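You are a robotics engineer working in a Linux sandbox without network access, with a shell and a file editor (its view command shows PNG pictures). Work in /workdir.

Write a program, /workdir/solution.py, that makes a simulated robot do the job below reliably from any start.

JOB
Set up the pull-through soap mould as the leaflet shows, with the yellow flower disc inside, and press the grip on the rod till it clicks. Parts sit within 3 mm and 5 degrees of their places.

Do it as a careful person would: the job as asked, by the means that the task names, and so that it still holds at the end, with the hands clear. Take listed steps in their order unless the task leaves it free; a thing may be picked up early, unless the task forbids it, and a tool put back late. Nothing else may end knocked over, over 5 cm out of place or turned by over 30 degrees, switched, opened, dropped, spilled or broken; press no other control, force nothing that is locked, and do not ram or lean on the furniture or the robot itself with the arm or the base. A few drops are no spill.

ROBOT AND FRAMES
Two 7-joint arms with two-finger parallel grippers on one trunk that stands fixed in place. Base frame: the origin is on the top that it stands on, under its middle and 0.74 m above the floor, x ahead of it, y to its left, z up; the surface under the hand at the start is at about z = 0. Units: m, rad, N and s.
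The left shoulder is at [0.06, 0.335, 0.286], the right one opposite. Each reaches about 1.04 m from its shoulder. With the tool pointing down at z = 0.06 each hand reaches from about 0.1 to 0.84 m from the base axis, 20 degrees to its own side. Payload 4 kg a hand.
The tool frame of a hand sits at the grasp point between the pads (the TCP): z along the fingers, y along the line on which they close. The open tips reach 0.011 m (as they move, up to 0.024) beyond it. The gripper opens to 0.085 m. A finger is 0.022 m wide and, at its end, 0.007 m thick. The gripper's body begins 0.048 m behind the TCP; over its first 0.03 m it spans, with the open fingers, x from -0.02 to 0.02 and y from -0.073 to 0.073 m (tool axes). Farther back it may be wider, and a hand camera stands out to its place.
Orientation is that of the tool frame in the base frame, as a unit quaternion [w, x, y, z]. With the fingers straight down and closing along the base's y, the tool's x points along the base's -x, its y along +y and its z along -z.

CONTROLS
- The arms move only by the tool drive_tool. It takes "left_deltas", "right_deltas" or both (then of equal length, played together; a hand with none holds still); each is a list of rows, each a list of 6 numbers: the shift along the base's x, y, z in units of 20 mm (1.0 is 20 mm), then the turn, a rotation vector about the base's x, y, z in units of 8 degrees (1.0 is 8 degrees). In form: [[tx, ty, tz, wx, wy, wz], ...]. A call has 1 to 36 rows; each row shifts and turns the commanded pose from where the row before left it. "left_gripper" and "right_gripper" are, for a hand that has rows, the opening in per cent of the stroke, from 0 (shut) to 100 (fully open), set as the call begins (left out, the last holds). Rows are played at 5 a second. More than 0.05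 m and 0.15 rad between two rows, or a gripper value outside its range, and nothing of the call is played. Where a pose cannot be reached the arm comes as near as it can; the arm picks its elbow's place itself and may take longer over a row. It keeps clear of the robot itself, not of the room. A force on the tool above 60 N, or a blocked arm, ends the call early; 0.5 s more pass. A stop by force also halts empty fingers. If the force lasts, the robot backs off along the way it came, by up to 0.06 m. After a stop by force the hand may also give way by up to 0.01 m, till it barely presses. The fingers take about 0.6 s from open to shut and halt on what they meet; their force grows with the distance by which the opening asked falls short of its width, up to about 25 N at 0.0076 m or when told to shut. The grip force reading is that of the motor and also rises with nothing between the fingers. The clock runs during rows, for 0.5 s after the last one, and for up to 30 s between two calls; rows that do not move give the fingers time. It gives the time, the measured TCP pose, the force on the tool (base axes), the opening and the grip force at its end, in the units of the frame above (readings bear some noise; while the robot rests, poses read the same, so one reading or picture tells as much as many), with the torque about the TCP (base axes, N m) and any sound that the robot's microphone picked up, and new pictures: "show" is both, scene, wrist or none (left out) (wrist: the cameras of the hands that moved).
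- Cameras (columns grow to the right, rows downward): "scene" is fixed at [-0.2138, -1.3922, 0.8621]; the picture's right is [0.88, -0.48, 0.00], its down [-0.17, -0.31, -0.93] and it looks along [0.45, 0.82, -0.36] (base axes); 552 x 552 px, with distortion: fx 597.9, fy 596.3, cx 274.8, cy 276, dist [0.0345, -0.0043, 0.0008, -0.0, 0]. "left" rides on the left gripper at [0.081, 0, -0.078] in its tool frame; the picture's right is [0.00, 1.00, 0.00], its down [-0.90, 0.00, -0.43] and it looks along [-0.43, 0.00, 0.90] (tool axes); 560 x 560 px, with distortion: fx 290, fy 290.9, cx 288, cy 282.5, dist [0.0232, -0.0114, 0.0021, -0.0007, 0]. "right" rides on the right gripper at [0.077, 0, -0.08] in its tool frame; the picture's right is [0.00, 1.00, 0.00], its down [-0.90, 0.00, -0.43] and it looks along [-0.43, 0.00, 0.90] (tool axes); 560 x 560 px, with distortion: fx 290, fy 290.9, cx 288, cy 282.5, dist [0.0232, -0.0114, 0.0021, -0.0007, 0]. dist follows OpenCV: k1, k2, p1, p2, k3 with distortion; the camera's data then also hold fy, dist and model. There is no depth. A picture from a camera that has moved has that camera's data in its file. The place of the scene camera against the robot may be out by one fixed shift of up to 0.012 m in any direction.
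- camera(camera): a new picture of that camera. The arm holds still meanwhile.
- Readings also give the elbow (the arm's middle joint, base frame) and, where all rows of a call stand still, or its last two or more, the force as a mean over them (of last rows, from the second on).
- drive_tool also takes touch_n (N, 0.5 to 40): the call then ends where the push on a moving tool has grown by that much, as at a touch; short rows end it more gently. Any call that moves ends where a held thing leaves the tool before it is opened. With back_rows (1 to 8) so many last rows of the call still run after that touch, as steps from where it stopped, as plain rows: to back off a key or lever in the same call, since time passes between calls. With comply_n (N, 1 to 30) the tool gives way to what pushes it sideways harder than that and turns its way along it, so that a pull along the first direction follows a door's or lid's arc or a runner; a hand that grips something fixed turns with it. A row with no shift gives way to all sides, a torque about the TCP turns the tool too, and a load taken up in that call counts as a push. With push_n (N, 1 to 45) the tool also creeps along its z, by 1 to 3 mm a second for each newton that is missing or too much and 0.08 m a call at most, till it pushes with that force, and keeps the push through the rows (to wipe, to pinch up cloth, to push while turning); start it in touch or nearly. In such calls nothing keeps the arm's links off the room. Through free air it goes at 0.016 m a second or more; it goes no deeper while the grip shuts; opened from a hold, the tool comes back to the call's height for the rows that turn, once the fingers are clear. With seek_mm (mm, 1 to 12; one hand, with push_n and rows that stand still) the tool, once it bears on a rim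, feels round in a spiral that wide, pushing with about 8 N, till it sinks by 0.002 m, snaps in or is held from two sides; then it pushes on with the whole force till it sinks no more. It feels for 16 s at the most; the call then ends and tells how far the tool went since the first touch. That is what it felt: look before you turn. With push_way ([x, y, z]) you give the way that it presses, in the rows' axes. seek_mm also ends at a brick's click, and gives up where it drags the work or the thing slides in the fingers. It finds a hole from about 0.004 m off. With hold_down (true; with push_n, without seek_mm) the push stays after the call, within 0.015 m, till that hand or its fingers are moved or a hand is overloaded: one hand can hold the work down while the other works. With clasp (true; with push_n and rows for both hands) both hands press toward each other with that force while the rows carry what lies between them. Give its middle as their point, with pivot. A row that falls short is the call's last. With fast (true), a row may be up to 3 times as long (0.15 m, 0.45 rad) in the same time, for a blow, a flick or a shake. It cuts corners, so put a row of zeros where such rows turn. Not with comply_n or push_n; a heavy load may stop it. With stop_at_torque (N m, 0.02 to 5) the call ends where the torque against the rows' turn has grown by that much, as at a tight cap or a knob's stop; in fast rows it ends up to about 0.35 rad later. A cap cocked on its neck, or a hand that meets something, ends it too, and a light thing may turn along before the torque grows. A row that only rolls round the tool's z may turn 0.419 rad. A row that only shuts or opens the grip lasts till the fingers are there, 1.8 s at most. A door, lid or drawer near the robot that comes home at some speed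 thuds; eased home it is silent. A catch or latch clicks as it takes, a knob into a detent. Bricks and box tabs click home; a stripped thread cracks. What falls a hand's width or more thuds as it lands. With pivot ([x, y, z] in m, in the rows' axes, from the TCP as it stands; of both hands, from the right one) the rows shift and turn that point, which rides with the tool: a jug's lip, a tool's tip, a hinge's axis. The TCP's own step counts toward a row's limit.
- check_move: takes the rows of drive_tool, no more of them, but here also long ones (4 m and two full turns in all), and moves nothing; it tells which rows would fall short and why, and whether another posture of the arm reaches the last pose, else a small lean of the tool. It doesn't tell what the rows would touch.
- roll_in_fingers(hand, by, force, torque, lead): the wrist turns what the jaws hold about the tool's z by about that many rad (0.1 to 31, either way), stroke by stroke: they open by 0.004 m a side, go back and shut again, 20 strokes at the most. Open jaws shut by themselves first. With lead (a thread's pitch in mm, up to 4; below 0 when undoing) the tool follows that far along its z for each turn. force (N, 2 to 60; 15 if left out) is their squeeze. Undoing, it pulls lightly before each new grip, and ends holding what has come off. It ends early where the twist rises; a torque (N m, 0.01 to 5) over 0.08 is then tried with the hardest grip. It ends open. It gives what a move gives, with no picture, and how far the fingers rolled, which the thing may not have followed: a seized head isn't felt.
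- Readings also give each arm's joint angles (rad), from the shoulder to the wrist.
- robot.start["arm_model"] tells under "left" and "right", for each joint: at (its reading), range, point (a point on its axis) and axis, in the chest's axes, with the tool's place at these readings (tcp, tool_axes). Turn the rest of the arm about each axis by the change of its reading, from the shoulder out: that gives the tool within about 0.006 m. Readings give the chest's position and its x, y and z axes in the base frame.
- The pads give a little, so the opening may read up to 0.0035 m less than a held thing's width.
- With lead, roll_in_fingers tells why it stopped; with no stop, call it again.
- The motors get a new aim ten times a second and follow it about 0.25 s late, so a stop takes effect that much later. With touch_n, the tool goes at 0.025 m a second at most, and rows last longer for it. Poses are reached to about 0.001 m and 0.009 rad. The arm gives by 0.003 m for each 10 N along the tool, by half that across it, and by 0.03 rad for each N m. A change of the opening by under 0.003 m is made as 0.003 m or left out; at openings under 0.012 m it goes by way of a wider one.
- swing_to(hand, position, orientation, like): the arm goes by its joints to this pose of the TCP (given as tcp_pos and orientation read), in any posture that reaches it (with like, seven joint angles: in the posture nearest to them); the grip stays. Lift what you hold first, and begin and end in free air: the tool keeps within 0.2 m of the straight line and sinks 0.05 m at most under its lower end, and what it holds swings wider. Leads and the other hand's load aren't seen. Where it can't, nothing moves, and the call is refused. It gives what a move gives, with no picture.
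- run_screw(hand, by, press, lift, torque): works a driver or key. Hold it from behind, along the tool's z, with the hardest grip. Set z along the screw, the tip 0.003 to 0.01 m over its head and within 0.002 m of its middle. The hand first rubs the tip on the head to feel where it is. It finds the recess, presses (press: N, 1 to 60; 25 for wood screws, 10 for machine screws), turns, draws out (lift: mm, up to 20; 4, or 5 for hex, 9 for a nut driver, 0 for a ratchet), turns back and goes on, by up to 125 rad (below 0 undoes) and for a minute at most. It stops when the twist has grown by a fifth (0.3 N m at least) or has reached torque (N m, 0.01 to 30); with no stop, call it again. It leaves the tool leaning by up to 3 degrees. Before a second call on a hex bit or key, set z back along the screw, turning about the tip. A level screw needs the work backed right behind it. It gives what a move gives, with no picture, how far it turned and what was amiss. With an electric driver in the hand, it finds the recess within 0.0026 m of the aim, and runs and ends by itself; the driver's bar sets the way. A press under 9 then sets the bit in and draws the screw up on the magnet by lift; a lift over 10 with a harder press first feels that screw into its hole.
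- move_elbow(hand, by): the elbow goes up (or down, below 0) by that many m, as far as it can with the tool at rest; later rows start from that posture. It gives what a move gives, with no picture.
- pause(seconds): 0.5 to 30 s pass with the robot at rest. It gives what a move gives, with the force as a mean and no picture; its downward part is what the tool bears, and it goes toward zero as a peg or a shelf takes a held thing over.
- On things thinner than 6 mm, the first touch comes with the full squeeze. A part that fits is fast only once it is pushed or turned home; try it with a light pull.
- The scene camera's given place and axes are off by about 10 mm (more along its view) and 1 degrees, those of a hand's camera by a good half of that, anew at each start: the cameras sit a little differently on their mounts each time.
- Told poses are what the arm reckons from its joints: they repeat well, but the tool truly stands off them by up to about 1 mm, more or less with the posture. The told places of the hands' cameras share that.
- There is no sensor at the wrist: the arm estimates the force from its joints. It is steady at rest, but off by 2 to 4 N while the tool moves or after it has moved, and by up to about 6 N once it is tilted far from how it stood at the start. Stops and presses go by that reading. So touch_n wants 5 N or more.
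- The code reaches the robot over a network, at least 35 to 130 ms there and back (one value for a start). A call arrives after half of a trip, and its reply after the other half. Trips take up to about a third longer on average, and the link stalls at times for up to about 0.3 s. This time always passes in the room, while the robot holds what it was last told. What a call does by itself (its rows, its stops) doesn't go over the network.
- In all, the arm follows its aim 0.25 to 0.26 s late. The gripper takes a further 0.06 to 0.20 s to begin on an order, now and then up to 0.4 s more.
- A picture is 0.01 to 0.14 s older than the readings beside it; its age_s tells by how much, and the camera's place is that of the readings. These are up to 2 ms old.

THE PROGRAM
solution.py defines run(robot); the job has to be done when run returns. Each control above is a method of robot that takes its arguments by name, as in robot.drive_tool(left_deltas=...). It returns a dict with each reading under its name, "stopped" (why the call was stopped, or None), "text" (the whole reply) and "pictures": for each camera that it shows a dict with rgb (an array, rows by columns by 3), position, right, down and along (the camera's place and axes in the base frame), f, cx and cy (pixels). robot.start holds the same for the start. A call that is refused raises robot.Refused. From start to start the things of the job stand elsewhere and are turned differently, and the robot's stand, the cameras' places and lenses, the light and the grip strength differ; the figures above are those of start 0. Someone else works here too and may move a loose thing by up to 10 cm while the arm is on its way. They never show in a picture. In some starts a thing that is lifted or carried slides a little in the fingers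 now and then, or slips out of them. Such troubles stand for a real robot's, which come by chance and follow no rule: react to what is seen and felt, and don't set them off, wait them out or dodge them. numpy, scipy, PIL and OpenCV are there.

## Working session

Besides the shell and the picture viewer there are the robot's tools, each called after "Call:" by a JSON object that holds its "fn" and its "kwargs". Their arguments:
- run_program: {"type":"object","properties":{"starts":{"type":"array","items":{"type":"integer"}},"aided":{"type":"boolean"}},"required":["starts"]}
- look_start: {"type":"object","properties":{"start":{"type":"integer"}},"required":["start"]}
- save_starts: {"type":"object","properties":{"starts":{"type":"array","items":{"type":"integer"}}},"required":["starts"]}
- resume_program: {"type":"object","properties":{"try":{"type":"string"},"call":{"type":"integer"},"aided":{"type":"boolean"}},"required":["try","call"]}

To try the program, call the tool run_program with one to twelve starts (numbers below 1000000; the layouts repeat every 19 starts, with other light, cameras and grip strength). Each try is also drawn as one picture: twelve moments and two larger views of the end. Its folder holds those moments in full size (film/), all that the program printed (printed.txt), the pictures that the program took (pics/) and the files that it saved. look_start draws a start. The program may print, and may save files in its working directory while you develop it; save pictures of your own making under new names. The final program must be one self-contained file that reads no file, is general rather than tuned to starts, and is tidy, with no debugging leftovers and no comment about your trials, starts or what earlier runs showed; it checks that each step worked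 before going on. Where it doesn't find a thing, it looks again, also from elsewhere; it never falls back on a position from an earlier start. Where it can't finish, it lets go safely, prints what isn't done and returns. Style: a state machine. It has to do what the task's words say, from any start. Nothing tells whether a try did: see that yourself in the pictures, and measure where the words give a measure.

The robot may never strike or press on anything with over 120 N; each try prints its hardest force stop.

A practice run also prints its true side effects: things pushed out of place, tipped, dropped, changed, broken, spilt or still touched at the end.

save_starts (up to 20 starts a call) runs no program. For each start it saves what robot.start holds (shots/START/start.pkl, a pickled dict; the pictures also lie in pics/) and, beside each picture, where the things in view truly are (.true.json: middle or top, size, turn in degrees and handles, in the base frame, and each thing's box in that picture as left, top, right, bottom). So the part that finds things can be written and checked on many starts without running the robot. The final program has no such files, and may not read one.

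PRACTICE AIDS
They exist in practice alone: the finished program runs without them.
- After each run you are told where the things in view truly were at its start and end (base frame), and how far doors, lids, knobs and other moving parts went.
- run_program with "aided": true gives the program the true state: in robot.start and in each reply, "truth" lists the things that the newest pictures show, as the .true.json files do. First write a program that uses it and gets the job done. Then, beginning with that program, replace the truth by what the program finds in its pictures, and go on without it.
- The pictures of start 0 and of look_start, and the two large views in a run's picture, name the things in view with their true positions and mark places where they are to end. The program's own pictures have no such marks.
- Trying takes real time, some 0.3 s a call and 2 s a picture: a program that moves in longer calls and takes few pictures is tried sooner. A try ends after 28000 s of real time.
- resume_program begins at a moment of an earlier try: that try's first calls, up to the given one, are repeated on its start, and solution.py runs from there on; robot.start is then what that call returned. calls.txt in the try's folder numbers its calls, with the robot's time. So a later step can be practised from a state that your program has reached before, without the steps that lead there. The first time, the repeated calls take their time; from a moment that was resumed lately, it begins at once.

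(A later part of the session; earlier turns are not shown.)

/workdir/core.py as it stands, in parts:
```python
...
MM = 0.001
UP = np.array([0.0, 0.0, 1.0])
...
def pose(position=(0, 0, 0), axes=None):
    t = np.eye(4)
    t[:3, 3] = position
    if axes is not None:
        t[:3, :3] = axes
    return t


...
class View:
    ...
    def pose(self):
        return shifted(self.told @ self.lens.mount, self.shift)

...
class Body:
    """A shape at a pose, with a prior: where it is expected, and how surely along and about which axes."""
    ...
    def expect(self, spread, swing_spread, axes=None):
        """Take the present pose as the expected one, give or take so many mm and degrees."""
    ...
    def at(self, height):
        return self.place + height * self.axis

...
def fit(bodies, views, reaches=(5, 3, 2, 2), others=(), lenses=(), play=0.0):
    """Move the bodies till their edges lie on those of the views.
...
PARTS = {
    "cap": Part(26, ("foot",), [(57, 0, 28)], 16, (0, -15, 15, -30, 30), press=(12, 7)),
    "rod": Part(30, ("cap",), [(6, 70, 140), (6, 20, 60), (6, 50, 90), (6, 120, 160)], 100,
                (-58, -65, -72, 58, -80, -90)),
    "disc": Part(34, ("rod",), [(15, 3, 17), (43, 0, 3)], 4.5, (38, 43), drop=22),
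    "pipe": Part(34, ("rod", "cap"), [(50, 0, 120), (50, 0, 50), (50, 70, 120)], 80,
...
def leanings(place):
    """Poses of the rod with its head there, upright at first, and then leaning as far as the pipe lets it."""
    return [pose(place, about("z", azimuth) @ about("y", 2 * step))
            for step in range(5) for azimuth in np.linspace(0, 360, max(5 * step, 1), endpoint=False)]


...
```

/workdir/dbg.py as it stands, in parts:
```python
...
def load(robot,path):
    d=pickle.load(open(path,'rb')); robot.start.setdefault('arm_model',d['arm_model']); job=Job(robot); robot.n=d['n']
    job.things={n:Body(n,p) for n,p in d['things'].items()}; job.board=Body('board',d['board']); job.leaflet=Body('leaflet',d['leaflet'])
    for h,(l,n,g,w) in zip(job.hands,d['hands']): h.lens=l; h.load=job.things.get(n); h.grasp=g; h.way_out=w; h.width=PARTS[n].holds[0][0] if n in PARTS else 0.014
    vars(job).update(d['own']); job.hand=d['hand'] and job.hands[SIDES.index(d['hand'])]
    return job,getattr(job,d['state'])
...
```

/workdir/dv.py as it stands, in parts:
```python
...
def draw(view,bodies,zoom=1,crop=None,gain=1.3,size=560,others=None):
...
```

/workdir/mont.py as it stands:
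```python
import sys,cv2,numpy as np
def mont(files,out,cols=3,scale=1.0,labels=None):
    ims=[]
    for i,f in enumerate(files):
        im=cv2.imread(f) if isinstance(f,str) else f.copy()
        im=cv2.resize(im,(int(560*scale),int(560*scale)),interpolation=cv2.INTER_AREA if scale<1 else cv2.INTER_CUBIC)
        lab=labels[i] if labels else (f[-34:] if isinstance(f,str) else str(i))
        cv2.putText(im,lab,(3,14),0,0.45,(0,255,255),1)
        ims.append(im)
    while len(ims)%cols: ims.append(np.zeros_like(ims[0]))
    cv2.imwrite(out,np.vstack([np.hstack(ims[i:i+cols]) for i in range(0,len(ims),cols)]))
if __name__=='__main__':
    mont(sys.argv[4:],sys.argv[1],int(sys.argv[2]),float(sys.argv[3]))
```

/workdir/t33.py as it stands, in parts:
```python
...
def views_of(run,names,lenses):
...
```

```bash
cd /workdir && cat src/h_job.py
```

```text
# ----------------------------------------------------------------------------
# The parts
# ----------------------------------------------------------------------------

class Part:
    """How a part is held and where it goes; lengths are given in mm and angles in degrees.

    Its seat is a height in the foot's frame, and it is lined up with each of
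    the guides on its way there. The fingers can close on each of the holds
    (width, lower end, upper end). For seating they take the first, with their
    lowest corner at the height low, and each of the leans, best first, tilts
    the hand off the part's axis, with the camera below (+) or above (-). It is
    let go so far over its seat as drop says. If it then stands proud, it is
    pressed home: press gives the fingers' opening, and the height at which
    their tips bear on it.
    """

    def __init__(self, seat, guides, holds, low, leans, drop=0, press=None):
        self.seat, self.guides, self.leans = seat * MM, guides, leans
        self.holds, self.low, self.drop = np.array(holds) * MM, low * MM, drop * MM
        self.press = press and (press[0] * MM, press[1] * MM)

    def grasp(self, lean):
        """The tool's pose in the part's frame."""
        axes = leaning(0, lean)
        return pinch(self.holds[0][0], self.low - BITE * axes[2, 2] + 0.011 * abs(axes[2, 0]), lean)


# The parts in the leaflet's order; "disc" is the yellow flower disc.
PARTS = {
    "cap": Part(26, ("foot",), [(57, 0, 28)], 16, (0, -15, 15, -30, 30), press=(12, 7)),
    "rod": Part(30, ("cap",), [(6, 70, 140), (6, 20, 60), (6, 50, 90), (6, 120, 160)], 100,
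                (-58, -65, -72, 58, -80, -90)),
    "disc": Part(34, ("rod",), [(15, 3, 17), (43, 0, 3)], 4.5, (38, 43), drop=22),
    "pipe": Part(34, ("rod", "cap"), [(50, 0, 120), (50, 0, 50), (50, 70, 120)], 80,
                 (-60, 45, 55, -70, -80), press=(41, 120)),
    "collar": Part(142.3, ("rod", "pipe"), [(57, 0, 17)], 2.5, (28, 35, 42), press=(26, 17)),
    "spout": Part(145.3, ("rod", "collar"), [(56, 38, 47), (20, 0, 14)], 31,
                  (0, -15, 15, -30, 30, -45, 45), press=(18, 22)),
    "grip": Part(205, ("rod",), [(22, 12, 21)], 8, (0, -15, 15, -30, 30), press=(0, 25)),
}
TURNS = np.array([pose(axes=about("z", azimuth)) for azimuth in range(0, 360, 15)])
RING = np.array([heading(azimuth) for azimuth in range(0, 360, 60)])
TIGHT = ("cap", "pipe")     # the push fits that are pushed home while they are still held
BITE = 0.013                # how far behind their tips the pads close on a part
SPARES = (0.024, 0.01)      # how much wider than a part the fingers open on their way to it, at best and at least
LEANS_AT_BENCH = (-55, 42)  # how far the hand can lean with its fingertips at the bench
GAP = 0.012                 # how far a part stands over a guide while both are looked at
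SEEN, SURE = 0.27, 0.45     # the share of a thing's edges that has to be found, and that leaves no doubt
FLUSH = 0.0015              # how proud of its seat a part may stand without being pressed
SAG = 0.08                  # by how many rad the heavy foot sags when it is held by one side
PATIENCE = 9                # how many troubles one part may give

Plan = collections.namedtuple("Plan", "hand width opening runs options to_seat", defaults=[False])


def pinch(width, height, lean, bite=BITE):
    """The tool pose, in a part's frame, with which the pads close on its axis at this height."""
    axes = leaning(0, lean)
    return pose(height * UP - axes[:, 2] * (fingertip(width) - bite), axes)


def lifted(poses, heights):
    """Runs through the poses raised by each of the heights."""
    runs = np.repeat(poses[:, None], len(heights), axis=1)
    runs[..., 2, 3] += heights
    return runs


def backed(tools, by):
    return tools @ pose(-UP * by)


def slides(hand):
    """Poses to which the load may have slid and turned between the pads, the unchanged one first."""
    reach = np.linalg.norm(apply(hand.grasp, hand.load.shape.skin), axis=1).max()
    return [hand.pose @ pose((0.008 * x, 0, 0.008 * z), rotation([0, turn * min(0.01 / reach, 0.2), 0])) @ hand.grasp
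            for x, z, turn in itertools.product((0, -1, 1), (0, -1, 1), (0, -1, 1))]


def nudges(body):
    """Poses to which a thing may have been nudged on the bench, the unchanged one first."""
    ways = np.vstack([np.zeros(3), RING, 2 * RING, RING + np.roll(RING, 1, axis=0)])
    return [shifted(body.pose, 0.007 * way) for way in ways]


def leanings(place):
    """Poses of the rod with its head there, upright at first, and then leaning as far as the pipe lets it."""
    return [pose(place, about("z", azimuth) @ about("y", 2 * step))
            for step in range(5) for azimuth in np.linspace(0, 360, max(5 * step, 1), endpoint=False)]


# ----------------------------------------------------------------------------
# Taking and placing
# ----------------------------------------------------------------------------

class Bench(Cell):
    """Plans and moves for taking things and putting them somewhere; the stack names the parts in the mould."""

    def __init__(self, robot):
        super().__init__(robot)
        self.stack, self.hand, self.name = [], None, None

    @property
    def part(self):
        return PARTS[self.name]

    @property
    def foot(self):
        return self.things["foot"]

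    def refit(self, bodies, views, reaches=(5, 3, 2, 2)):
        fit(bodies, views, reaches, self.things.values(), play=1.5 * MM)

    def confirm(self, body):
        if body.support < SEEN:
            raise Missing(body.name, "is not where it was")

    def over_mould(self, body):
        return "foot" in self.things and norm((body.middle - self.foot.place)[:2]) < 0.025

    def inside_board(self, places):
        """How far inside the board's edge each of the places lies."""
        return (self.board.shape.plate[1, :2] - np.abs(apply(inverse(self.board.pose), places)[:, :2])).min(axis=1)

    def neighbours(self, body):
        """All things but this one as obstacles."""
        return [solid for thing in self.things.values() if thing is not body for solid in solids(thing)]

    def track_rod(self, views):
        """Fit the rod that stands in the cap."""
        rod = self.things["rod"].expect((1.5, 1.5, 1), (1.5, 1.5, 1))
        trials = leanings(self.foot.at(PARTS["rod"].seat))
        fit_among(rod, trials if "pipe" in self.stack + [self.name] else trials[:6], views, self.things.values())

    def track_load(self, views):
        """Fit the part in the hand, which may have slid."""
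        hand, body = self.hand, self.hand.load
        body.expect((5, 2, 5), (1, 10, 2), hand.pose[:3, :3])
        fit_among(body, slides(hand) + [body.reversed] * (body.name == "rod"), views, self.things.values())

    def view_mould(self, hand):
        """Look at the mould from two sides, and fit the foot, the rod and the top part; gives the views."""
        def restack():
            for name in self.stack:
                self.things[name].pose = lined_up(self.things[name], foot.at(PARTS[name].seat), foot.axis)

        foot, body = self.foot, self.things[self.stack[-1]]
        rod = [self.things["rod"]] if "rod" in self.stack[:-1] and body.name != "grip" else []
        shown = [foot, body] + rod
        restack()
        points = np.vstack([apply(thing.pose, thing.shape.skin[::7]) for thing in shown])
        self.make_room(hand)
        views = self.look_around(hand, shown, points, (35, 45) if body.name == "disc" else (50, 65))
        self.refit([foot.expect((3, 3, 1), (0.3, 0.3, 3))], views, (7, 5, 3, 2))
        self.confirm(foot)
        restack()
        if rod:
            self.track_rod(views)
        trials = [shifted(body.pose, foot.axis * proud) for proud in np.arange(0, 0.025, 0.004)]
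        if body.name == "pipe":
            trials += leanings(body.at(0.008))[6:]
        fit_among(body.expect((2, 2, 4), (1, 1, 3)), trials, views, self.things.values())
        self.refit(shown, views, (2, 2))
        return views

    def placings(self, hand, grasp):
        """The runs of tool poses that take the part, held like this, down to its seat; and the arm's options."""
        part, guide = self.part, self.things[self.part.guides[0]]
        seated = self.foot.pose @ pose(UP * (part.seat + part.drop)) @ TURNS @ grasp
        rise = guide.at(guide.shape.height + 0.025)[2] - self.foot.at(part.seat + part.drop)[2]
        runs = np.concatenate([lifted(seated, np.linspace(rise, 0, 4)), backed(seated, 0.07)[:, None]], axis=1)
        obstacles = self.obstacles(hand, [self.things[self.name]], other_arm=False, margin=MM / 2)
        space = Space(hand.kinematics, obstacles, hand_points(min(part.holds[0][0] + 0.014, STROKE), 0.012))
        crossing = np.maximum(hand.outward * seated[:, 1, 2] + 0.5 * np.hypot(*seated[:, :2, 2].T), 0)
        return runs, space.options(runs, 4 * crossing + 0.4 * (1 - hand.outward * seated[:, 1, 0]))

    def reaching(self, hand, body, tools, width, opening, costs):
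        """The plan for coming down, with the fingers so far open, to one of these grasps on the body."""
        points = np.vstack([hand_points(opening, 0.012), hand_points(width, 0.012)])
        crowding = np.maximum(0.02 - clearance(self.neighbours(body), tools, points), 0)
        costs = costs + 200 * crowding + 10 * tools[:, 2, 1] ** 2
        rise = 0.07
        if "rod" in self.stack and self.over_mould(body):
            rise = max(rise, self.things["rod"].at(0.21)[2] - body.lowest)
        runs = lifted(tools, (rise, 0.03, 0))
        space = Space(hand.kinematics, self.obstacles(hand, [body], other_arm=False, margin=MM / 2), points)
        return Plan(hand, width, opening, runs, space.options(runs, costs))

    def gripping(self, hand, body, tools, hold, spare, costs):
        """The plan for those of these grasps that, raised off the bench, still have the hold well between the pads."""
        width, low, high = hold
        opening = min(width + spare, STROKE)
        shut, wide = hand_points(width, 0.012), hand_points(opening, 0.012)
        ground = [room(self.leaflet.pose)[0], fixtures(self.board.pose)[0]]
        tools, first = tools.copy(), tools[:, 2, 3]
        for _ in range(2):
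            tools[:, 2, 3] += np.maximum(0.0012 - clearance(ground, tools, np.vstack([shut, wide])), 0)
        line = (body.at(np.arange(low + MM / 2, high, MM)[:, None]) - tools[:, None, :3, 3]) @ tools[:, :3, :3]
        held = ((np.abs(line[..., 0]) < 0.009) & (np.abs(line[..., 1]) < 0.003)
                & (line[..., 2] < fingertip(width) - 0.0025))
        good = (held.sum(axis=1) >= min(4, held.shape[1])) & (clearance(solids(body), tools, shut) > -0.002)
        for run in lifted(tools, (0, 0.015, 0.03)).transpose(1, 0, 2, 3):
            good &= clearance(solids(body), run, wide) > MM
        return self.reaching(hand, body, tools[good], width, opening, (costs + 120 * (tools[:, 2, 3] - first))[good])

    def plans_to_seat(self, hand, spare):
        """Plans for grasps with which the part can go on to its seat."""
        part, body = self.part, self.things[self.name]
        ends = [body.pose] + [body.reversed] * (self.name == "pipe")
        for rank, lean in enumerate(part.leans):
            tools = np.vstack([end @ TURNS @ part.grasp(lean) for end in ends])
            plan = self.gripping(hand, body, tools, part.holds[0], spare, 0.5 * rank)
            onward = plan.options and self.placings(hand, part.grasp(lean))[1][:100]
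            if onward:
                costs, _, postures = columns(onward)
                yield plan._replace(to_seat=True, options=[
                    option._replace(cost=option.cost + (costs + effort(postures - option.posture)).min())
                    for option in plan.options])

    def plans_to_turn(self, hand, spare):
        """Plans for any grasps, the better the more upright they let the part be put down."""
        body = self.things[self.name]
        leans = np.arange(-180, 180, 15)
        tilts = np.repeat(np.abs(leans - np.clip(leans, *LEANS_AT_BENCH)), len(TURNS))
        for hold, (bite, cost) in itertools.product(self.part.holds, ((BITE, 0), (BITE / 3, 2))):
            tools = np.vstack([body.pose @ TURNS @ pinch(hold[0], hold[1:].mean(), lean, bite) for lean in leans])
            downward = tools[:, 2, 2] < -0.5
            yield self.gripping(hand, body, tools[downward], hold, spare, cost + tilts[downward] / 10)

    def plans_by_ends(self, hand, spare):
        """Plans for closing on both ends of the grip, as when it has rolled against something."""
        body = self.things[self.name]
        if self.name == "grip" and abs(body.tilt - 90) < 15:
            length, across = body.shape.height, np.cross(body.axis, UP)
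            place = body.middle + UP * (fingertip(length) - BITE / 2)
            tools = np.array([pose(place + across * aside, leaning(bearing(across) + turn, 0))
                              for turn in (0, 180) for aside in np.linspace(-0.006, 0.006, 5)])
            yield self.reaching(hand, body, tools, length, length + spare, 0)

    def approach(self, body, groups):
        """Bring a hand over the body by the best plan with a free way, group by group; gives the plan and the run."""
        for group in groups:
            plans = sorted((plan for plan in group if plan.options),
                           key=lambda plan: min(option.cost for option in plan.options) + self.doubt * RANDOM.random())
            for plan in plans[:4]:
                self.hand = plan.hand
                with contextlib.suppress(Blocked):
                    self.make_room(plan.hand, plan.options)
                    plan.hand.set_fingers(plan.opening)
                    return plan, plan.runs[self.travel(plan.hand, plan.options).index]
        raise Missing(body.name, "cannot be taken by either hand")

    def take(self, body, groups):
        """Close a hand on the body by one of the groups of plans, looking at it all the way down; gives the plan."""
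        plan, (start, _, tool) = self.approach(body, groups)
        hand = plan.hand
        rise, hand.way_out = start[2, 3] - tool[2, 3], [hand.pose]
        for height in (0.03, 0.004, 0):
            middle, axis, view = body.middle, body.axis, self.look(hand)
            self.refit([body.expect((5, 5, 0.3), (0.3, 0.3, 3))], [view], (9, 5, 3, 2, 2))
            if body.support < SURE and height > 0.01 and body.name != "rod":
                fit_among(body, nudges(body), [view], self.things.values())
            self.confirm(body)
            tool = pose(body.middle, swing(axis, body.axis)) @ shifted(tool, -middle)
            if hand.drive(shifted(tool, UP * height), touch_n=12):
                if height:
                    raise Missing(body.name, "could not be reached")
                hand.drive(shifted(hand.pose, UP * MM))
        hand.set_fingers(0)
        if abs(hand.opening - plan.width) > 0.004:
            hand.set_fingers(plan.opening)
< truncated lines 275-313 >
...nside_board(spots), 0) + (room_left < 0.004)
                + np.where(far < 0.046, 2 * np.maximum(0.02 - room_left, 0), 5 * (0.06 - room_left)))
        line = poses(np.linspace(foot.place, spots[np.argmin(cost)], 8))
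        ways = lifted(line, np.arange(0.015, 0.15, 0.005)).transpose(1, 0, 2, 3)
        way = next((way for way in ways if clearance(things, way, foot.shape.skin).min() > 0.01), ways[-1])
        return np.vstack([way, line[-1:]])

    def plan_to_level(self, hand, way):
        """The plan for those grasps on the wall of the foot's socket with which the hand can go this way."""
        foot, width, opening = self.foot, 0.014, 0.036
        grasps = TURNS @ pose((0, 0.0352, 0.0265 + fingertip(width)), leaning(0, 0))
        grasps = np.vstack([grasps, grasps @ pose(axes=about("z", 180))])
        space = Space(hand.kinematics, self.obstacles(hand, [foot], other_arm=False), hand_points(opening, 0.012))
        costs = {option.index: option.cost for option in reversed(space.options(way @ grasps[:, None]))}
        tools = foot.pose @ grasps[list(costs)]
        return self.reaching(hand, foot, tools, width, opening, 100 * tools[:, 2, 3] + list(costs.values()))

    def put_down(self):
        """Set the load on a free spot: a long thing lying, any other as near upright as the hand can turn it."""
        hand, body = self.hand, self.hand.load
        rest = 90 if body.shape.height > 0.1 else 0
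        points = hand_points(min(hand.opening + 0.015, STROKE), 0.012)
        tools, costs = [], []
        for (rank, spot), azimuth, lean in itertools.product(
                enumerate(self.free_spots(hand)), range(0, 360, 30), np.linspace(*LEANS_AT_BENCH, 13)):
            tool = pose(axes=leaning(azimuth, lean))
            skin = apply(tool @ hand.grasp, body.shape.skin)
            fall = max(skin[:, 2].min() - apply(tool, points)[:, 2].min() + 0.003, MM)
            tools.append(shifted(tool, spot + UP * fall - [*skin[:, :2].mean(axis=0), skin[:, 2].min()]))
            costs.append(abs(angle((tool @ hand.grasp)[:3, 2], UP) - rest) / 6 + 200 * fall + 0.7 * rank)
        runs = lifted(np.array(tools), (0.07, 0.03, 0))
        self.make_room(hand)
        space = Space(hand.kinematics, self.obstacles(hand, margin=0.01), points)
        start, _, end = runs[self.travel(hand, space.options(runs, np.array(costs))).index]
        hand.way_out = [start]
        hand.drive(end, touch_n=8)
        self.let_go(start)
        self.forget(body.name)


# ----------------------------------------------------------------------------
# The job
# ----------------------------------------------------------------------------

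class Job(Bench):
    """A state machine: each state is a method that gives the next one.

    Checked tells whether the top part of the stack was seen in its place, attempts counts the trips to the mould
    with one grasp, and doubt the troubles since the stack last grew to a new height.
    """

    def __init__(self, robot):
        super().__init__(robot)
        self.checked, self.attempts, self.presses, self.misses, self.height = True, 0, 0, 0, 0
        self.levellings, self.swept = 0, []

    def run(self):
        state = self.orient
        while state:
            try:
                state = state()
            except Trouble as trouble:
                print(f"{state.__name__} ({self.name}): {trouble}")
                if isinstance(trouble, Missing):
                    self.miss(trouble.name)
                self.doubt += 1
                state = self.recover if self.doubt <= PATIENCE and self.board and self.leaflet else self.give_up

    @property
    def due(self):
        return next((name for name in PARTS if name not in self.stack), None)

    @property
    def askew(self):
        """Whether the foot leans; each levelling allows it a little more."""
        return self.foot.tilt > 1 + self.levellings / 2

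    @property
    def unlatched(self):
        """Whether the grip is on the rod without having clicked."""
        return "grip" in self.stack and not any(hand.clicks for hand in self.hands)

    def stack_up(self):
        self.stack.append(self.due)
        self.checked, self.presses, self.misses = False, 0, 0

    def miss(self, name):
        """Have a thing looked for: first in the mould, if that is where it was."""
        if name == "foot" or name in self.stack:
            self.checked = False
        if name == self.due and self.over_mould(self.things[name]):
            self.stack_up()
        elif name not in self.stack:
            self.forget(name)

    def loose(self):
        """The names of the things that lie about."""
        held = [hand.load.name for hand in self.hands if hand.load]
        return [name for name in THINGS if name not in self.stack + held]

    def orient(self):
        """Find the board, the leaflet and the things."""
        if not self.find_sheets():
            raise Trouble("the kit is nowhere to be seen")
        self.calibrate(self.survey())
        return self.choose

    def choose(self):
        """Decide on the next step."""
        for name in ("foot", self.due):
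            if name and name not in self.things:
                self.forget(name)
        if self.lost:
            return self.search
        if self.stack and not self.checked:
            return self.inspect
        self.name = self.due
        if self.due is None:
            return self.finish
        load = self.hand and self.hand.load
        if self.askew and not self.stack:
            return self.set_aside if load else self.level_foot
        if load:
            return self.carry if load.name == self.due else self.set_aside
        return self.fetch

    def search(self):
        """Look for the first of the lost things."""
        name = self.lost[0]
        views = self.look_for(name)
        self.lost.remove(name)
        if name not in self.things:
            raise Trouble(f"the {name} is nowhere to be seen")
        self.review(views, [other for other in self.loose() if other != name])
        return self.choose

    def level_foot(self):
        """Lift the foot, and set it where it stands level."""
        foot, way = self.foot, self.levelling_way()
        hand = self.take(foot, [[self.plan_to_level(hand, way) for hand in self.hands]]).hand
        against_sag = unit(UP - SAG * heading(bearing(foot.place - hand.pose[:3, 3])))
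        for place in (np.r_[foot.place[:2], way[0, 2, 3]], way[-2, :3, 3]):
            hand.drive(hand.bringing(lined_up(foot, place, against_sag)), pace=0.005)
        hand.drive(hand.bringing(way[-1]), pace=0.003)
        self.let_go(backed(hand.pose, 0.07))
        views = self.look_around(hand, [foot], apply(foot.pose, foot.shape.skin[::7]), (30, 45))
        self.refit([foot.expect((8, 8, 2), (2, 2, 8))], views, (12, 8, 5, 3, 2, 2))
        self.confirm(foot)
        self.levellings += 1
        if self.askew:
            raise Trouble("the foot does not stand level")
        return self.choose

    def fetch(self):
        """Take the next part and lift it, in order to seat it if it lies so that it can be."""
        body = self.things[self.name]
        planners = (self.plans_to_seat, self.plans_to_turn, self.plans_by_ends)
        plan = self.take(body, ([plan for hand in self.hands for plan in planner(hand, spare)]
                                for spare in SPARES for planner in planners))
        hand, self.attempts = self.hand, 0
        if self.name == "pipe" and inverse(hand.grasp)[2, 3] < body.shape.height / 2:
            hand.grasp = inverse(hand.pose) @ body.reversed
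        hand.withdraw()
        return self.carry if plan.to_seat else self.set_aside

    def set_aside(self):
        """Put the load down, to be taken anew."""
        self.put_down()
        self.doubt += 1
        return self.recover if self.doubt <= PATIENCE else self.give_up

    def carry(self):
        """Bring the part over the mould, unless this grasp will not do."""
        hand = self.hand
        runs, options = self.placings(hand, inverse(hand.grasp))
        self.attempts += 1
        if not options or self.attempts > 4:
            return self.set_aside
        self.make_room(hand, options)
        run = runs[self.travel(hand, options).index]
        postures = [hand.posture[None]]
        for tool in run:
            postures.append(hand.kinematics.follow(postures[-1], tool[None])[0])
        hand.way_out, self.swept = [hand.pose], hand.bulk(np.vstack(postures[2:]))
        return self.aim

    def aim(self):
        """Line the part up with one guide after the other, as the other hand sees them."""
        hand, body, axis = self.hand, self.hand.load, self.foot.axis
        for guide in (self.things[name] for name in self.part.guides):
            top = guide.shape.height
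            if guide.name != self.part.guides[0]:
                hand.lower(guide, [top + GAP], axis)
            points = np.vstack([apply(thing.pose, RING * min(thing.shape.radius, 0.02) + UP * height)
                                for thing, height in ((body, 0), (body, 0.015), (guide, top), (guide, top - 0.015))])
            views = self.look_around(self.other(hand), [body, guide], points, (55, 70), self.swept)
            self.track_load(views + [self.look(hand)])
            if body.support < SEEN:
                raise Trouble(f"the {body.name} cannot be made out in the hand")
            if guide.name == "rod":
                self.track_rod(views)
            else:
                self.refit([guide.expect((3, 3, 1), (0.3, 0.3, 3))], views, (7, 5, 3))
            self.refit([body, guide], views, (2, 2))
            self.confirm(guide)
            if guide.name != "rod":
                guide.pose = lined_up(guide, guide.at(top) - top * axis, axis)
            hand.grasp = inverse(hand.pose) @ body.pose
            if body.tilt > 90:
                raise Trouble(f"the {body.name} is upside down in the hand")
            hand.lower(guide, top + np.array([0.01, 0.007, 0.004, 0.001]), guide.axis if self.name == "disc" else axis)
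        return self.seat

    def seat(self):
        """Take the part down to its seat with a light push, a tight one then with a firm push, and let go."""
        hand, part, foot = self.hand, self.part, self.foot
        body, guide = hand.load, self.things[part.guides[-1]]
        top, end = guide.shape.height, part.seat + part.drop - foot.axis @ (guide.place - foot.place)
        for each in self.hands:
            each.clicks = 0
        hand.lower(guide, np.arange(top - 0.004, end + 0.02, -0.04) if part.drop else [], guide.axis)
        goal = shifted(hand.pose, guide.at(end - (0.004 if part.press else 0.001)) - body.place)
        touched = hand.drive(goal, pace=0.004, touch_n=12 if part.press else 8)
        proud = foot.axis @ (body.place - guide.at(end))
        if touched and proud > (top - end - 0.0025 if part.press else 0.002):
            raise Trouble(f"the {body.name} caught on the {guide.name}")
        if self.name in TIGHT:
            hand.push(hand.pose[2, 3] - proud, FIRM)
            proud = foot.axis @ (body.place - guide.at(end))
        self.stack_up()
        body.pose = lined_up(body, guide.at(end) + foot.axis * (max(proud, 0) - part.drop), foot.axis)
        self.let_go(backed(hand.pose, 0.07))
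        return self.press if self.unlatched else self.inspect

    def press(self):
        """Press the top part home with the fingertips, harder each time."""
        hand, body, foot = self.hand, self.things[self.name], self.foot
        opening, height = self.part.press
        proud = max(foot.axis @ (body.place - foot.place) - self.part.seat, 0)
        home = pose(body.at(height) + foot.axis * (fingertip(opening) - proud), foot.pose[:3, :3] @ leaning(0, 0))
        runs = lifted(home @ TURNS, (0.09, 0.045, proud + 0.003))
        self.make_room(hand)
        hand.set_fingers(opening)
        obstacles = self.obstacles(hand, [foot] + [self.things[name] for name in self.stack])
        space = Space(hand.kinematics, obstacles, hand.points(pitch=0.012))
        run = runs[self.travel(hand, space.options(runs)).index]
        hand.way_out = [hand.pose]
        for above in (0.006, 0):
            if hand.drive(shifted(run[-1], UP * above), touch_n=10):
                hand.drive(shifted(hand.pose, UP * 0.004))
                break
        hand.push(home[2, 3], HARDEST if self.unlatched else FIRM + 10 * self.presses)
        self.presses += 1
        hand.withdraw()
        hand.set_fingers(STROKE)
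        return self.inspect

    def inspect(self):
        """Check where the top part sits; if it is twice seen to be wrong, it has to be put in anew."""
        self.name = self.stack[-1]
        body, holding = self.things[self.name], self.hand.load is not None
        views = self.view_mould(self.other(self.hand) if holding else self.hand)
        offset = apply(inverse(self.foot.pose), body.place) - UP * self.part.seat
        tilt, seen = angle(body.axis, self.foot.axis), body.support > SEEN
        proud = offset[2] > FLUSH or tilt > 2 or self.unlatched
        if seen and proud and self.part.press and self.presses < 3 and not holding:
            return self.press
        if not seen or norm(offset) > 0.003 or tilt > 5:
            self.misses += 1
            if self.misses > 1:
                self.stack.pop()
                self.misses, self.checked = 0, seen
                if not seen:
                    self.forget(self.name)
            raise Trouble(f"the {self.name} " + ("does not sit in its place" if seen else "does not show in the mould"))
        if len(self.stack) > self.height:
            self.height, self.doubt = len(self.stack), 0
        self.checked, self.misses = True, 0
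        self.review(views, self.loose())
        return self.choose

    def recover(self):
        """Get both hands out of the way, and go on from what is known."""
        hand = self.hand or self.hands[0]
        self.rise(self.other(hand))
        self.rise(hand)
        self.make_room(hand)
        for hand in self.hands:
            if not hand.load:
                hand.set_fingers(STROKE)
        return self.choose

    def finish(self):
        self.make_room(self.hand)
        self.park(self.hand)
        print("Not done: the grip has not clicked." if self.unlatched else "The mould is set up.")

    def give_up(self):
        """Put down what is held, clear the hands away, and tell what is not done."""
        if self.hand and self.hand.load:
            with contextlib.suppress(Trouble):
                self.hand.withdraw()
                self.put_down()
        for hand in self.hands if self.board and self.leaflet else ():
            with contextlib.suppress(Trouble):
                self.park(hand)
        done = self.stack if self.checked else self.stack[:-1]
        print("Not done: the " + ", ".join(name for name in PARTS if name not in done) + ".")


def run(robot):
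    Job(robot).run()
```

```bash
cd /workdir && cat src/c_fit.py
```

```text
# ----------------------------------------------------------------------------
# Pictures, and fitting shapes to their edges
# ----------------------------------------------------------------------------

def hidden(eye, points, screens, bodies=()):
    """Which points lie behind one of the screens (blocks) or bodies."""
    rays, distance = unit(points - eye), np.linalg.norm(points - eye, axis=1)
    covered = np.zeros(len(points), bool)

    def passing(middle, radius):
        gap = norm(middle - eye)
        return np.flatnonzero(rays @ (middle - eye) >= (np.sqrt(gap ** 2 - radius ** 2) if gap > radius else -gap))

    for block in screens:
        near = passing(block.frame[:3, 3], norm(block.half) + MM)
        if len(near):
            entry = box_entry(apply(block.inward, eye), rays[near] @ block.frame[:3, :3], block.half + MM / 2)
            covered[near] |= entry < distance[near]
    for body in bodies:
        near = passing(body.middle, np.hypot(body.shape.radius, body.shape.height / 2))
        if len(near):
            entry = body.shape.hit(apply(inverse(body.pose), eye), rays[near] @ body.pose[:3, :3])
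            covered[near] |= entry < distance[near] - MM
    return covered


class Lens:
    """What a camera's data leave out: how it truly sits on its mount, and its colour cast."""

    def __init__(self):
        self.mount, self.cast = np.eye(4), np.zeros(2)


class View:
    """A hand camera's picture; screens are the blocks that hide things in it."""

    def __init__(self, picture, lens, screens):
        self.image = picture["rgb"].astype(np.float32)
        axes = np.stack([picture[k] for k in ("right", "down", "along")], axis=1)
        self.told = pose(picture["position"], Rotation.from_matrix(axes).as_matrix())
        self.matrix = np.array([[picture["f"], 0, picture["cx"]], [0, picture["fy"], picture["cy"]], [0, 0, 1]])
        self.distortion = np.array(picture["dist"], float)
        self.lens, self.screens, self.shift = lens, screens, np.zeros(3)
        logs = np.log(cv2.GaussianBlur(self.image, (0, 0), 0.8) + 8)
        self.tint, self.brightness = logs[..., ::2] - logs[..., 1:2], logs.mean(axis=2)
        self.grid = np.mgrid[2:self.image.shape[0]:4, 2:self.image.shape[1]:4][::-1].reshape(2, -1).T
        self.likenesses = {}

    @property
    def pose(self):
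        return shifted(self.told @ self.lens.mount, self.shift)

    def project(self, points):
        """Pixels of points; those far outside the field of view land outside the picture."""
        local = apply(inverse(self.pose), points)
        x, y = np.moveaxis(np.clip(local[..., :2] / np.maximum(local[..., 2:], 1e-6), -1.6, 1.6), -1, 0)
        k1, k2, p1, p2, k3 = self.distortion
        r = x * x + y * y
        gain = 1 + np.minimum(r, 2.5) * (k1 + np.minimum(r, 2.5) * (k2 + np.minimum(r, 2.5) * k3))
        bent = np.stack([x * gain + 2 * p1 * x * y + p2 * (r + 2 * x * x),
                         y * gain + p1 * (r + 2 * y * y) + 2 * p2 * x * y], axis=-1)
        return bent * np.diag(self.matrix)[:2] + self.matrix[:2, 2]

    def rays(self, pixels):
        flat = cv2.undistortPoints(np.array(pixels, float).reshape(-1, 1, 2), self.matrix, self.distortion)[:, 0]
        return unit(np.c_[flat, np.ones(len(flat))]) @ self.pose[:3, :3].T

    def within(self, pixels, margin=0):
        return ((pixels >= margin) & (pixels <= np.array(self.image.shape[1::-1]) - 1 - margin)).all(axis=-1)

    def hidden(self, points, others=()):
        return hidden(self.pose[:3, 3], points, self.screens, others)

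    def likeness(self, name):
        """How much each pixel looks like the thing, from 0 to 1."""
        if name not in self.likenesses:
            self.likenesses[name] = self.streaks() if name == "rod" else self.coloured(*COLOURS[name])
        return self.likenesses[name]

    def coloured(self, a, b, width, brightnesses):
        a, b = np.float32(a), np.float32(b)
        offset = self.tint - np.float32(self.lens.cast + a)
        share = np.clip(offset @ (b - a) / ((b - a) @ (b - a)), 0, 1)
        variance = width ** 2 + 2 * np.exp(-2 * self.brightness)
        square = ((offset - share[..., None] * (b - a)) ** 2).sum(axis=2) / variance
        beyond = (self.brightness - np.clip(self.brightness, *brightnesses)) / 0.15
        return np.minimum(1.3 * np.exp(-(square + beyond ** 2) / 2), 1)

    def streaks(self):
        """Thin stripes that are greyer than both their sides; that is how bright steel shows."""
        colour = np.linalg.norm(self.tint - np.float32(self.lens.cast), axis=2)
        around = cv2.morphologyEx(colour, cv2.MORPH_CLOSE, cv2.getStructuringElement(cv2.MORPH_ELLIPSE, (15, 15)))
        depth = (around - colour) / (around + 0.15) * (self.brightness > 3)
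        return np.clip((depth - np.maximum(0.15, 0.4 * cv2.dilate(depth, np.ones((7, 7))))) / 0.2, 0, 1)

    def votes(self, name, others=()):
        """How much each pixel speaks for the thing (1) or against it (-1); 0 where the bench is hidden."""
        eye, rays = self.pose[:3, 3], self.rays(self.grid)
        bench = eye + rays * ((0.012 - eye[2]) / np.minimum(rays[:, 2], -0.1))[:, None]
        seen = (rays[:, 2] < -0.1) & ~self.hidden(bench, others)
        seen = cv2.resize(seen.reshape(-1, len(np.unique(self.grid[:, 0]))).astype(np.float32), self.image.shape[1::-1])
        seen[[0, -1]] = seen[:, [0, -1]] = 0
        return (2 * self.likeness(name) - 1) * seen

    def balance(self):
        """Take the camera's colour cast from the kit's board, if enough of it shows."""
        green = np.mean(COLOURS["board"][:2], axis=0)
        below = self.grid[self.rays(self.grid)[:, 2] < -0.8]
        tints, cast = self.tint[below[:, 1], below[:, 0]] - green, np.zeros(2)
        for width in (0.15, 0.08, 0.05):
            near = np.linalg.norm(tints - cast, axis=1) < width
            if near.sum() < 300:
                return
            cast = np.median(tints[near], axis=0)
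        self.lens.cast = cast


def sample(image, pixels):
    flat = pixels.reshape(len(pixels), -1, 2).astype(np.float32)
    values = cv2.remap(image, flat, None, cv2.INTER_LINEAR, borderMode=cv2.BORDER_REPLICATE)
    return values.reshape(pixels.shape[:-1] + image.shape[2:])


class Body:
    """A shape at a pose, with a prior: where it is expected, and how surely along and about which axes."""

    def __init__(self, name, where, spread=(30, 30, 30), swing_spread=(30, 30, 30), axes=None):
        self.name, self.shape, self.pose = name, SHAPES[name], where.copy()
        self.support, self.seen = 0.0, 0
        self.expect(spread, swing_spread, axes)

    def expect(self, spread, swing_spread, axes=None):
        """Take the present pose as the expected one, give or take so many mm and degrees."""
        axes = np.eye(3) if axes is None else axes
        self.expected = self.pose.copy()
        self.certainty = np.zeros((6, 6))
        self.certainty[:3, :3] = axes / (np.array(spread) * MM) ** 2 @ axes.T
        self.certainty[3:, 3:] = axes / np.radians(swing_spread) ** 2 @ axes.T
        return self

    @property
    def place(self):
        return self.pose[:3, 3]

    @property
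    def axis(self):
        return self.pose[:3, 2]

    @property
    def tilt(self):
        return angle(self.axis, UP)

    @property
    def middle(self):
        return self.at(self.shape.height / 2)

    @property
    def lowest(self):
        return apply(self.pose, self.shape.skin)[:, 2].min()

    @property
    def evidence(self):
        """How much the edges that were found outweigh those that were missed."""
        return self.seen * (self.support - 0.25)

    @property
    def reversed(self):
        """The pose with the ends changed round."""
        return self.pose @ pose(UP * self.shape.height, about("x", 180))

    def at(self, height):
        return self.place + height * self.axis

    def edges(self, view, others=(), pitch=3.0):
        """The visible edge points, their pixels and normals, and the pixels that they move per m."""
        eye = view.pose[:3, 3]
        distance = norm(self.middle - eye)
        if not view.within(view.project(apply(self.pose, self.shape.skin))).any():
            return None
        points, tangents = self.shape.edges(apply(inverse(self.pose), eye), pitch * distance / view.matrix[0, 0])
        points, tangents = apply(self.pose, points), tangents @ self.pose[:3, :3].T
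        moved = view.project(points + 1e-4 * np.vstack([np.zeros(3), np.eye(3)])[:, None])
        pixels, slopes = moved[0], (moved[1:] - moved[0]) / 1e-4
        along = np.einsum("nk,knj->nj", tangents, slopes)
        normals = unit(along)[:, ::-1] * [1, -1]
        keep = view.within(pixels, 4) & (np.linalg.norm(along, axis=1) * distance > 0.15 * view.matrix[0, 0])
        keep[keep] = ~view.hidden(points[keep], [b for b in others if b.name != self.name])
        if keep.sum() < 8:
            return None
        return points[keep], pixels[keep], normals[keep], np.einsum("nj,knj->nk", normals, slopes)[keep]

    def match(self, view, pixels, normals, reach):
        """Along each normal, the offset in pixels of the picture's matching edge, and its weight from 0 to 1.

        An edge has to show the body's colour on the sides where the body lies, unless it is the shiny rod.
        With a long reach, all points first vote on a common shift.
        """
        steps = np.arange(-reach - 2, reach + 2.01, 0.5)
        line = pixels[:, None] + normals[:, None] * steps[:, None]
        aside = (normals[:, ::-1] * [1, -1])[:, None, None] * np.array([-1.2, 0, 1.2])[:, None]
        colours = sample(view.image, line[:, :, None] + aside).mean(axis=2)
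        slope = np.linalg.norm(colours[:, 4:-2] - colours[:, 2:-4], axis=2) / (25 + colours.mean(axis=(1, 2)))[:, None]
        before, here, after = slope[:, :-2], slope[:, 1:-1], slope[:, 2:]
        steps = steps[4:-4]

        like = sample(view.likeness(self.name), line)
        rays = view.rays(np.vstack([pixels - 1.5 * normals, pixels + 1.5 * normals])) @ self.pose[:3, :3]
        inside = np.isfinite(self.shape.hit(apply(inverse(self.pose), view.pose[:3, 3]), rays)).reshape(2, -1, 1)
        like = np.stack([np.maximum(like[:, :-8], like[:, 1:-7]), np.maximum(like[:, 8:], like[:, 7:-1])])
        least = 0.85 * (self.name == "rod")
        agreement = np.where(inside, np.maximum(0.3 + 0.7 * like, least), 1 - 0.7 * like).prod(axis=0)
        clear = np.where((here >= before) & (here > after), np.clip((here - 0.015) / 0.07, 0, 1), 0) * agreement

        common = np.zeros(len(pixels))
        if reach > 3:
            shifts = np.mgrid[-reach:reach + 1, -reach:reach + 1].reshape(2, -1).T
            shifts = shifts[np.linalg.norm(shifts, axis=1) <= reach]
            blurred = cv2.blur(cv2.dilate(clear, np.ones((1, 3))), (3, 1))
            columns = np.round(2 * (normals @ shifts.T + reach)).astype(int)
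            votes = np.take_along_axis(blurred, columns, axis=1).sum(axis=0)
            common = normals @ shifts[np.argmax(votes * (1 - 0.2 * np.linalg.norm(shifts, axis=1) / reach))]
        window = min(reach, 3)
        merit = clear * (0.15 + here) * np.exp(-((steps - common[:, None]) / window) ** 2)
        best = np.arange(len(pixels)), merit.argmax(axis=1)
        bend = np.minimum(before[best] - 2 * here[best] + after[best], -1e-9)
        offset = steps[best[1]] + np.clip(0.25 * (before[best] - after[best]) / bend, -0.25, 0.25)
        return offset, clear[best] / (1 + ((offset - common) / (0.35 * window)) ** 2)


def fit(bodies, views, reaches=(5, 3, 2, 2), others=(), lenses=(), play=0.0):
    """Move the bodies till their edges lie on those of the views.

    The mounts of the given lenses are corrected along with them, and each view
    may shift by about play (m). Each body's support becomes the share of its
    visible edges that was found.
    """
    first_view, first_mount = 6 * len(bodies), 6 * len(bodies) + 3 * len(views)
    size = first_mount + 6 * len(lenses)
    for reach in reaches:
        matrix, vector = np.zeros((size, size)), np.zeros(size)

        def prior(first, certainty, error):
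            span = slice(first, first + len(error))
            matrix[span, span] += certainty
            vector[span] += certainty @ error

        for i, body in enumerate(bodies):
            prior(6 * i, body.certainty, np.r_[body.expected[:3, 3] - body.place,
                                               rotation_vector(body.expected[:3, :3] @ body.pose[:3, :3].T)])
            found = [np.zeros(0)]
            for j, view in enumerate(views):
                edges = body.edges(view, [*bodies, *others], 3 if reach <= 3 else 4.5)
                if edges is None:
                    continue
                points, pixels, normals, slopes = edges
                offset, weight = body.match(view, pixels, normals, reach)
                found.append(weight)
                weight = weight * weight.mean()
                columns = [np.arange(6) + 6 * i, np.arange(3) + first_view + 3 * j]
                blocks = [slopes, np.cross(points - body.place, slopes), -slopes]
                if view.lens in lenses:
                    camera = view.pose
                    columns.append(np.arange(6) + first_mount + 6 * lenses.index(view.lens))
                    blocks += [-slopes @ camera[:3, :3], -np.cross(points - camera[:3, 3], slopes) @ camera[:3, :3]]
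                columns, jacobian = np.concatenate(columns), np.hstack(blocks)
                matrix[np.ix_(columns, columns)] += jacobian.T * weight @ jacobian
                vector[columns] += jacobian.T @ (weight * offset)
            found = np.concatenate(found)
            body.support, body.seen = found.sum() / max(len(found), 20), len(found)
        for j, view in enumerate(views):
            prior(first_view + 3 * j, np.eye(3) / max(play, 1e-6) ** 2, -view.shift)
        for k, lens in enumerate(lenses):
            prior(first_mount + 6 * k, np.diag(1 / np.repeat([6 * MM, 0.012], 3) ** 2),
                  -np.r_[lens.mount[:3, 3], rotation_vector(lens.mount[:3, :3])])
        step = np.linalg.solve(matrix, vector)
        for i, body in enumerate(bodies):
            change = step[6 * i:][:6]
            body.pose = pose(body.place + change[:3], rotation(change[3:]) @ body.pose[:3, :3])
        for j, view in enumerate(views):
            view.shift = view.shift + step[first_view + 3 * j:][:3]
        for k, lens in enumerate(lenses):
            change = step[first_mount + 6 * k:][:6]
            lens.mount = lens.mount @ pose(change[:3], rotation(change[3:]))
    for view in views:
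        view.shift = np.zeros(3)


def fit_among(body, trials, views, others):
    """Fit the body from whichever of the trial poses agrees best with the views; the first is the likeliest."""
    rivals = [copy.copy(body) for _ in trials]
    for rival, where in zip(rivals, trials):
        rival.pose = rival.expected = where
    first = rivals[0]
    for reaches, kept in (((6, 3), 3), ((4, 3, 2, 2), 1)):
        for rival in rivals:
            fit([rival], views, reaches, others, play=MM)
        rivals = sorted(rivals, key=lambda rival: -rival.evidence - 0.01 * rival.seen * (rival is first))[:kept]
    vars(body).update(vars(rivals[0]))
```

```bash
cd /workdir && cat t33.py; cat dv.py; ls runs | tail -20; ls runs/037_start116 | head; cat runs/037_start116/printed.txt
```

```text
import sys; sys.path.insert(0,'/workdir')
import core,json,glob,pickle
from core import *
from dv import draw
np.set_printoptions(suppress=True,linewidth=200,precision=4)
def views_of(run,names,lenses):
    out=[]
    for n in names:
        p=json.load(open('/workdir/runs/%s/pics/%s.json'%(run,n))); p['rgb']=cv2.imread('/workdir/runs/%s/pics/%s.png'%(run,n))[...,::-1]
        side=n.split('_')[1]; ax=np.stack([p[k] for k in('right','down','along')],axis=1)
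        cam=pose(p['position'],ax); mount=pose(CAMERA_PLACE+[0.002,0,0.001],np.stack([[0,1,0],np.cross(CAMERA_VIEW,[0,1,0]),CAMERA_VIEW],axis=1))
        tool=cam@inverse(mount)
        scr=[b for b in (Block(tool@f,h) for f,h in hand_boxes(0.085)) if b.distance(cam[:3,3])>0.025]
        out.append(View(p,lenses[side],scr))
    return out
def calibrated(run):
    lenses={s:Lens() for s in SIDES}
    first=views_of(run,['000_left','000_right'],lenses)
    for v in first: v.balance()
    names=sorted(p.split('/')[-1][:-4] for p in glob.glob('/workdir/runs/%s/pics/*.png'%run))[3:11]
    c=Cell.__new__(Cell); c.things,c.lost={},list(THINGS); c.hands=[type('H',(),{'lens':lenses[s]}) for s in SIDES]
    c.board,c.leaflet=(find_sheet(n,first) for n in('board','leaflet'))
    c.calibrate(views_of(run,names,lenses)); return c,lenses
if __name__=='__main__':
    c,lenses=calibrated('037_start116'); pickle.dump((lenses,{n:b.pose for n,b in c.things.items()}),open('/tmp/c116.pkl','wb')); print(c.things['foot'].place)
from core import *
import pickle
from mont import mont
def q2R(q): return Rotation.from_quat([q[1],q[2],q[3],q[0]]).as_matrix()
NAMES={'column mould foot':'foot','mould end cap':'cap','pull rod':'rod','flower pattern disc':'disc','mould pipe':'pipe','guide collar':'collar','pouring spout':'spout','rod grip':'grip','star pattern disc':'star','wheel pattern disc':'wheel','column mould kit board':'board','leaflet':'leaflet'}
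def load2(path):
    d=pickle.load(open(path,'rb')); lenses={k:Lens() for k in SIDES}; views=[]
    for s in d['shots']:
        f,h=s['screens']; keep=h[:,1]<0.2
        views.append(View(s['pic'],lenses[s['side']],(f[keep],h[keep])))
    return d,lenses,views
def draw(view,bodies,zoom=1,crop=None,gain=1.3,size=560,others=None):
    im=cv2.convertScaleAbs(view.image[:,:,::-1],alpha=gain)
    x0=y0=0
    if crop is not None:
        c=view.project(crop); h=size/zoom/2; x0,y0=c[0]-h,c[1]-h
    M=np.array([[zoom,0,-x0*zoom],[0,zoom,-y0*zoom]],float)
    im=cv2.warpAffine(im,M,(size,size),flags=cv2.INTER_CUBIC)
    for b in bodies:
        e=b.edges(view,others or bodies)
        if e is None: continue
        for u in e[1]: cv2.circle(im,tuple(np.round((u-[x0,y0])*zoom*16).astype(int)),16 if zoom>1 else 8,(255,0,255),-1,cv2.LINE_AA,4)
    return im
036_start107
036_start108
036_start109
037_start110
037_start111
037_start112
037_start113
037_start114
037_start115
037_start116
037_start117
037_start118
038_start115
039_start115
040_start115
041_start115
042_start115
043_start58
044_start58
045_start116
calls.txt
film
film.png
pics
printed.txt
solution.py
aim (spout): the spout caught on its way down
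The mould is set up.
```

```bash
cd /workdir && export OMP_NUM_THREADS=1 OPENBLAS_NUM_THREADS=1 && cat > t34.py <<'EOF'
from t33 import *
lenses,ps=pickle.load(open('/tmp/c116.pkl','rb'))
views=views_of('037_start116',['298_left','301_left'],lenses)
things={n:Body(n,p) for n,p in ps.items()}
foot=things['foot']; print(foot.place)
for n in ('cap','rod','pipe','collar'): things[n].pose=foot.pose@pose(UP*PARTS[n].seat)
del things['disc'],things['spout']
rod=things['rod']
trials=leanings(foot.at(PARTS['rod'].seat))
res=[]
for i,t in enumerate(trials):
    r=copy.copy(rod); r.pose=t; r.expect((1.5,1.5,1),(1.5,1.5,1))
    fit([r],views,(6,3),things.values(),play=MM)
    e1=r.evidence
    fit([r],views,(4,3,2,2),things.values(),play=MM)
    res.append((e1,r.evidence,i,r.support,r.seen,r.tilt,(r.at(0.2)-foot.at(0.23))[:2]*1000,r))
for r in sorted(res,key=lambda r:-r[0])[:12]: print(np.round(r[:6],2),r[6])
print(np.round(res[0][:6],2),res[0][6])
from mont import mont
ims=[draw(v,[b],4,rod.at(0.18),others=list(things.values())) for b in (res[0][-1],sorted(res,key=lambda r:-r[0])[0][-1]) for v in views]
cv2.imwrite('/tmp/v.png',np.vstack([np.hstack(ims[:2]),np.hstack(ims[2:])]))
EOF
python3 t34.py; sed -n 290,312p runs/037_start116/calls.txt | cut -c1-200
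```

```text
[0.2618 0.1757 0.0095]
290 593.2 s drive_tool
291 594.8 s drive_tool
292 597.0 s drive_tool
293 598.1 s drive_tool
294 601.1 s swing_to
295 604.4 s swing_to
296 604.5 s camera
297 607.3 s swing_to
298 610.1 s swing_to
299 612.9 s swing_to
300 612.9 s camera
301 621.7 s swing_to
302 625.0 s swing_to
303 628.3 s swing_to
304 629.6 s drive_tool
305 631.5 s swing_to
306 633.5 s swing_to
307 633.5 s camera
308 635.8 s drive_tool
309 635.8 s camera
310 637.5 s drive_tool
311 637.5 s camera
312 638.3 s drive_toolTraceback (most recent call last):
  File "/workdir/t34.py", line 6, in <module>
    for n in ('cap','rod','pipe','collar'): things[n].pose=foot.pose@pose(UP*PARTS[n].seat)
                                            ~~~~~~^^^
KeyError: 'pipe'
```

View /tmp/v.png

```text
The path /tmp/v.png does not exist. Please provide a valid path.
```

```bash
cd /workdir && export OMP_NUM_THREADS=1 OPENBLAS_NUM_THREADS=1 && sed -i "s/things\[n\].pose=foot.pose@pose(UP\*PARTS\[n\].seat)/things[n]=Body(n,foot.pose@pose(UP*PARTS[n].seat))/; s/^del things.*/things={n:b for n,b in things.items() if n not in ('disc','spout')}/" t34.py && python3 t34.py
```

```text
[0.2618 0.1757 0.0095]
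[ 31.67  26.03   5.     0.5  104.     1.62] [ 3.2917 -6.0457]
[ 30.99  25.44   0.     0.5  102.     0.36] [1.1963 0.6877]
[ 30.4   24.08   1.     0.49 102.     0.53] [1.46   0.7987]
[ 25.29  26.97   2.     0.51 102.     0.72] [1.3213 1.4603]
[ 23.91  20.73   3.     0.46 101.     1.43] [-0.0217  4.4369]
[ 23.59  19.17   9.     0.44 100.     2.85] [-0.6457  8.7081]
[ 20.31  19.25   8.     0.44 100.     2.78] [-0.1162  8.5408]
[ 19.41  17.39  14.     0.42 102.     2.9 ] [ 4.2631 -9.8253]
[ 18.16  24.67  15.     0.49 103.     1.84] [ 3.6882 -6.1833]
[17.97 12.3  20.    0.38 97.    6.09] [-3.6267 20.2073]
[17.18 15.43 47.    0.41 97.    8.27] [  8.823  -28.8529]
[16.67 10.68 37.    0.36 94.    8.32] [-5.9018 27.6067]
[ 30.99  25.44   0.     0.5  102.     0.36] [1.1963 0.6877]
```

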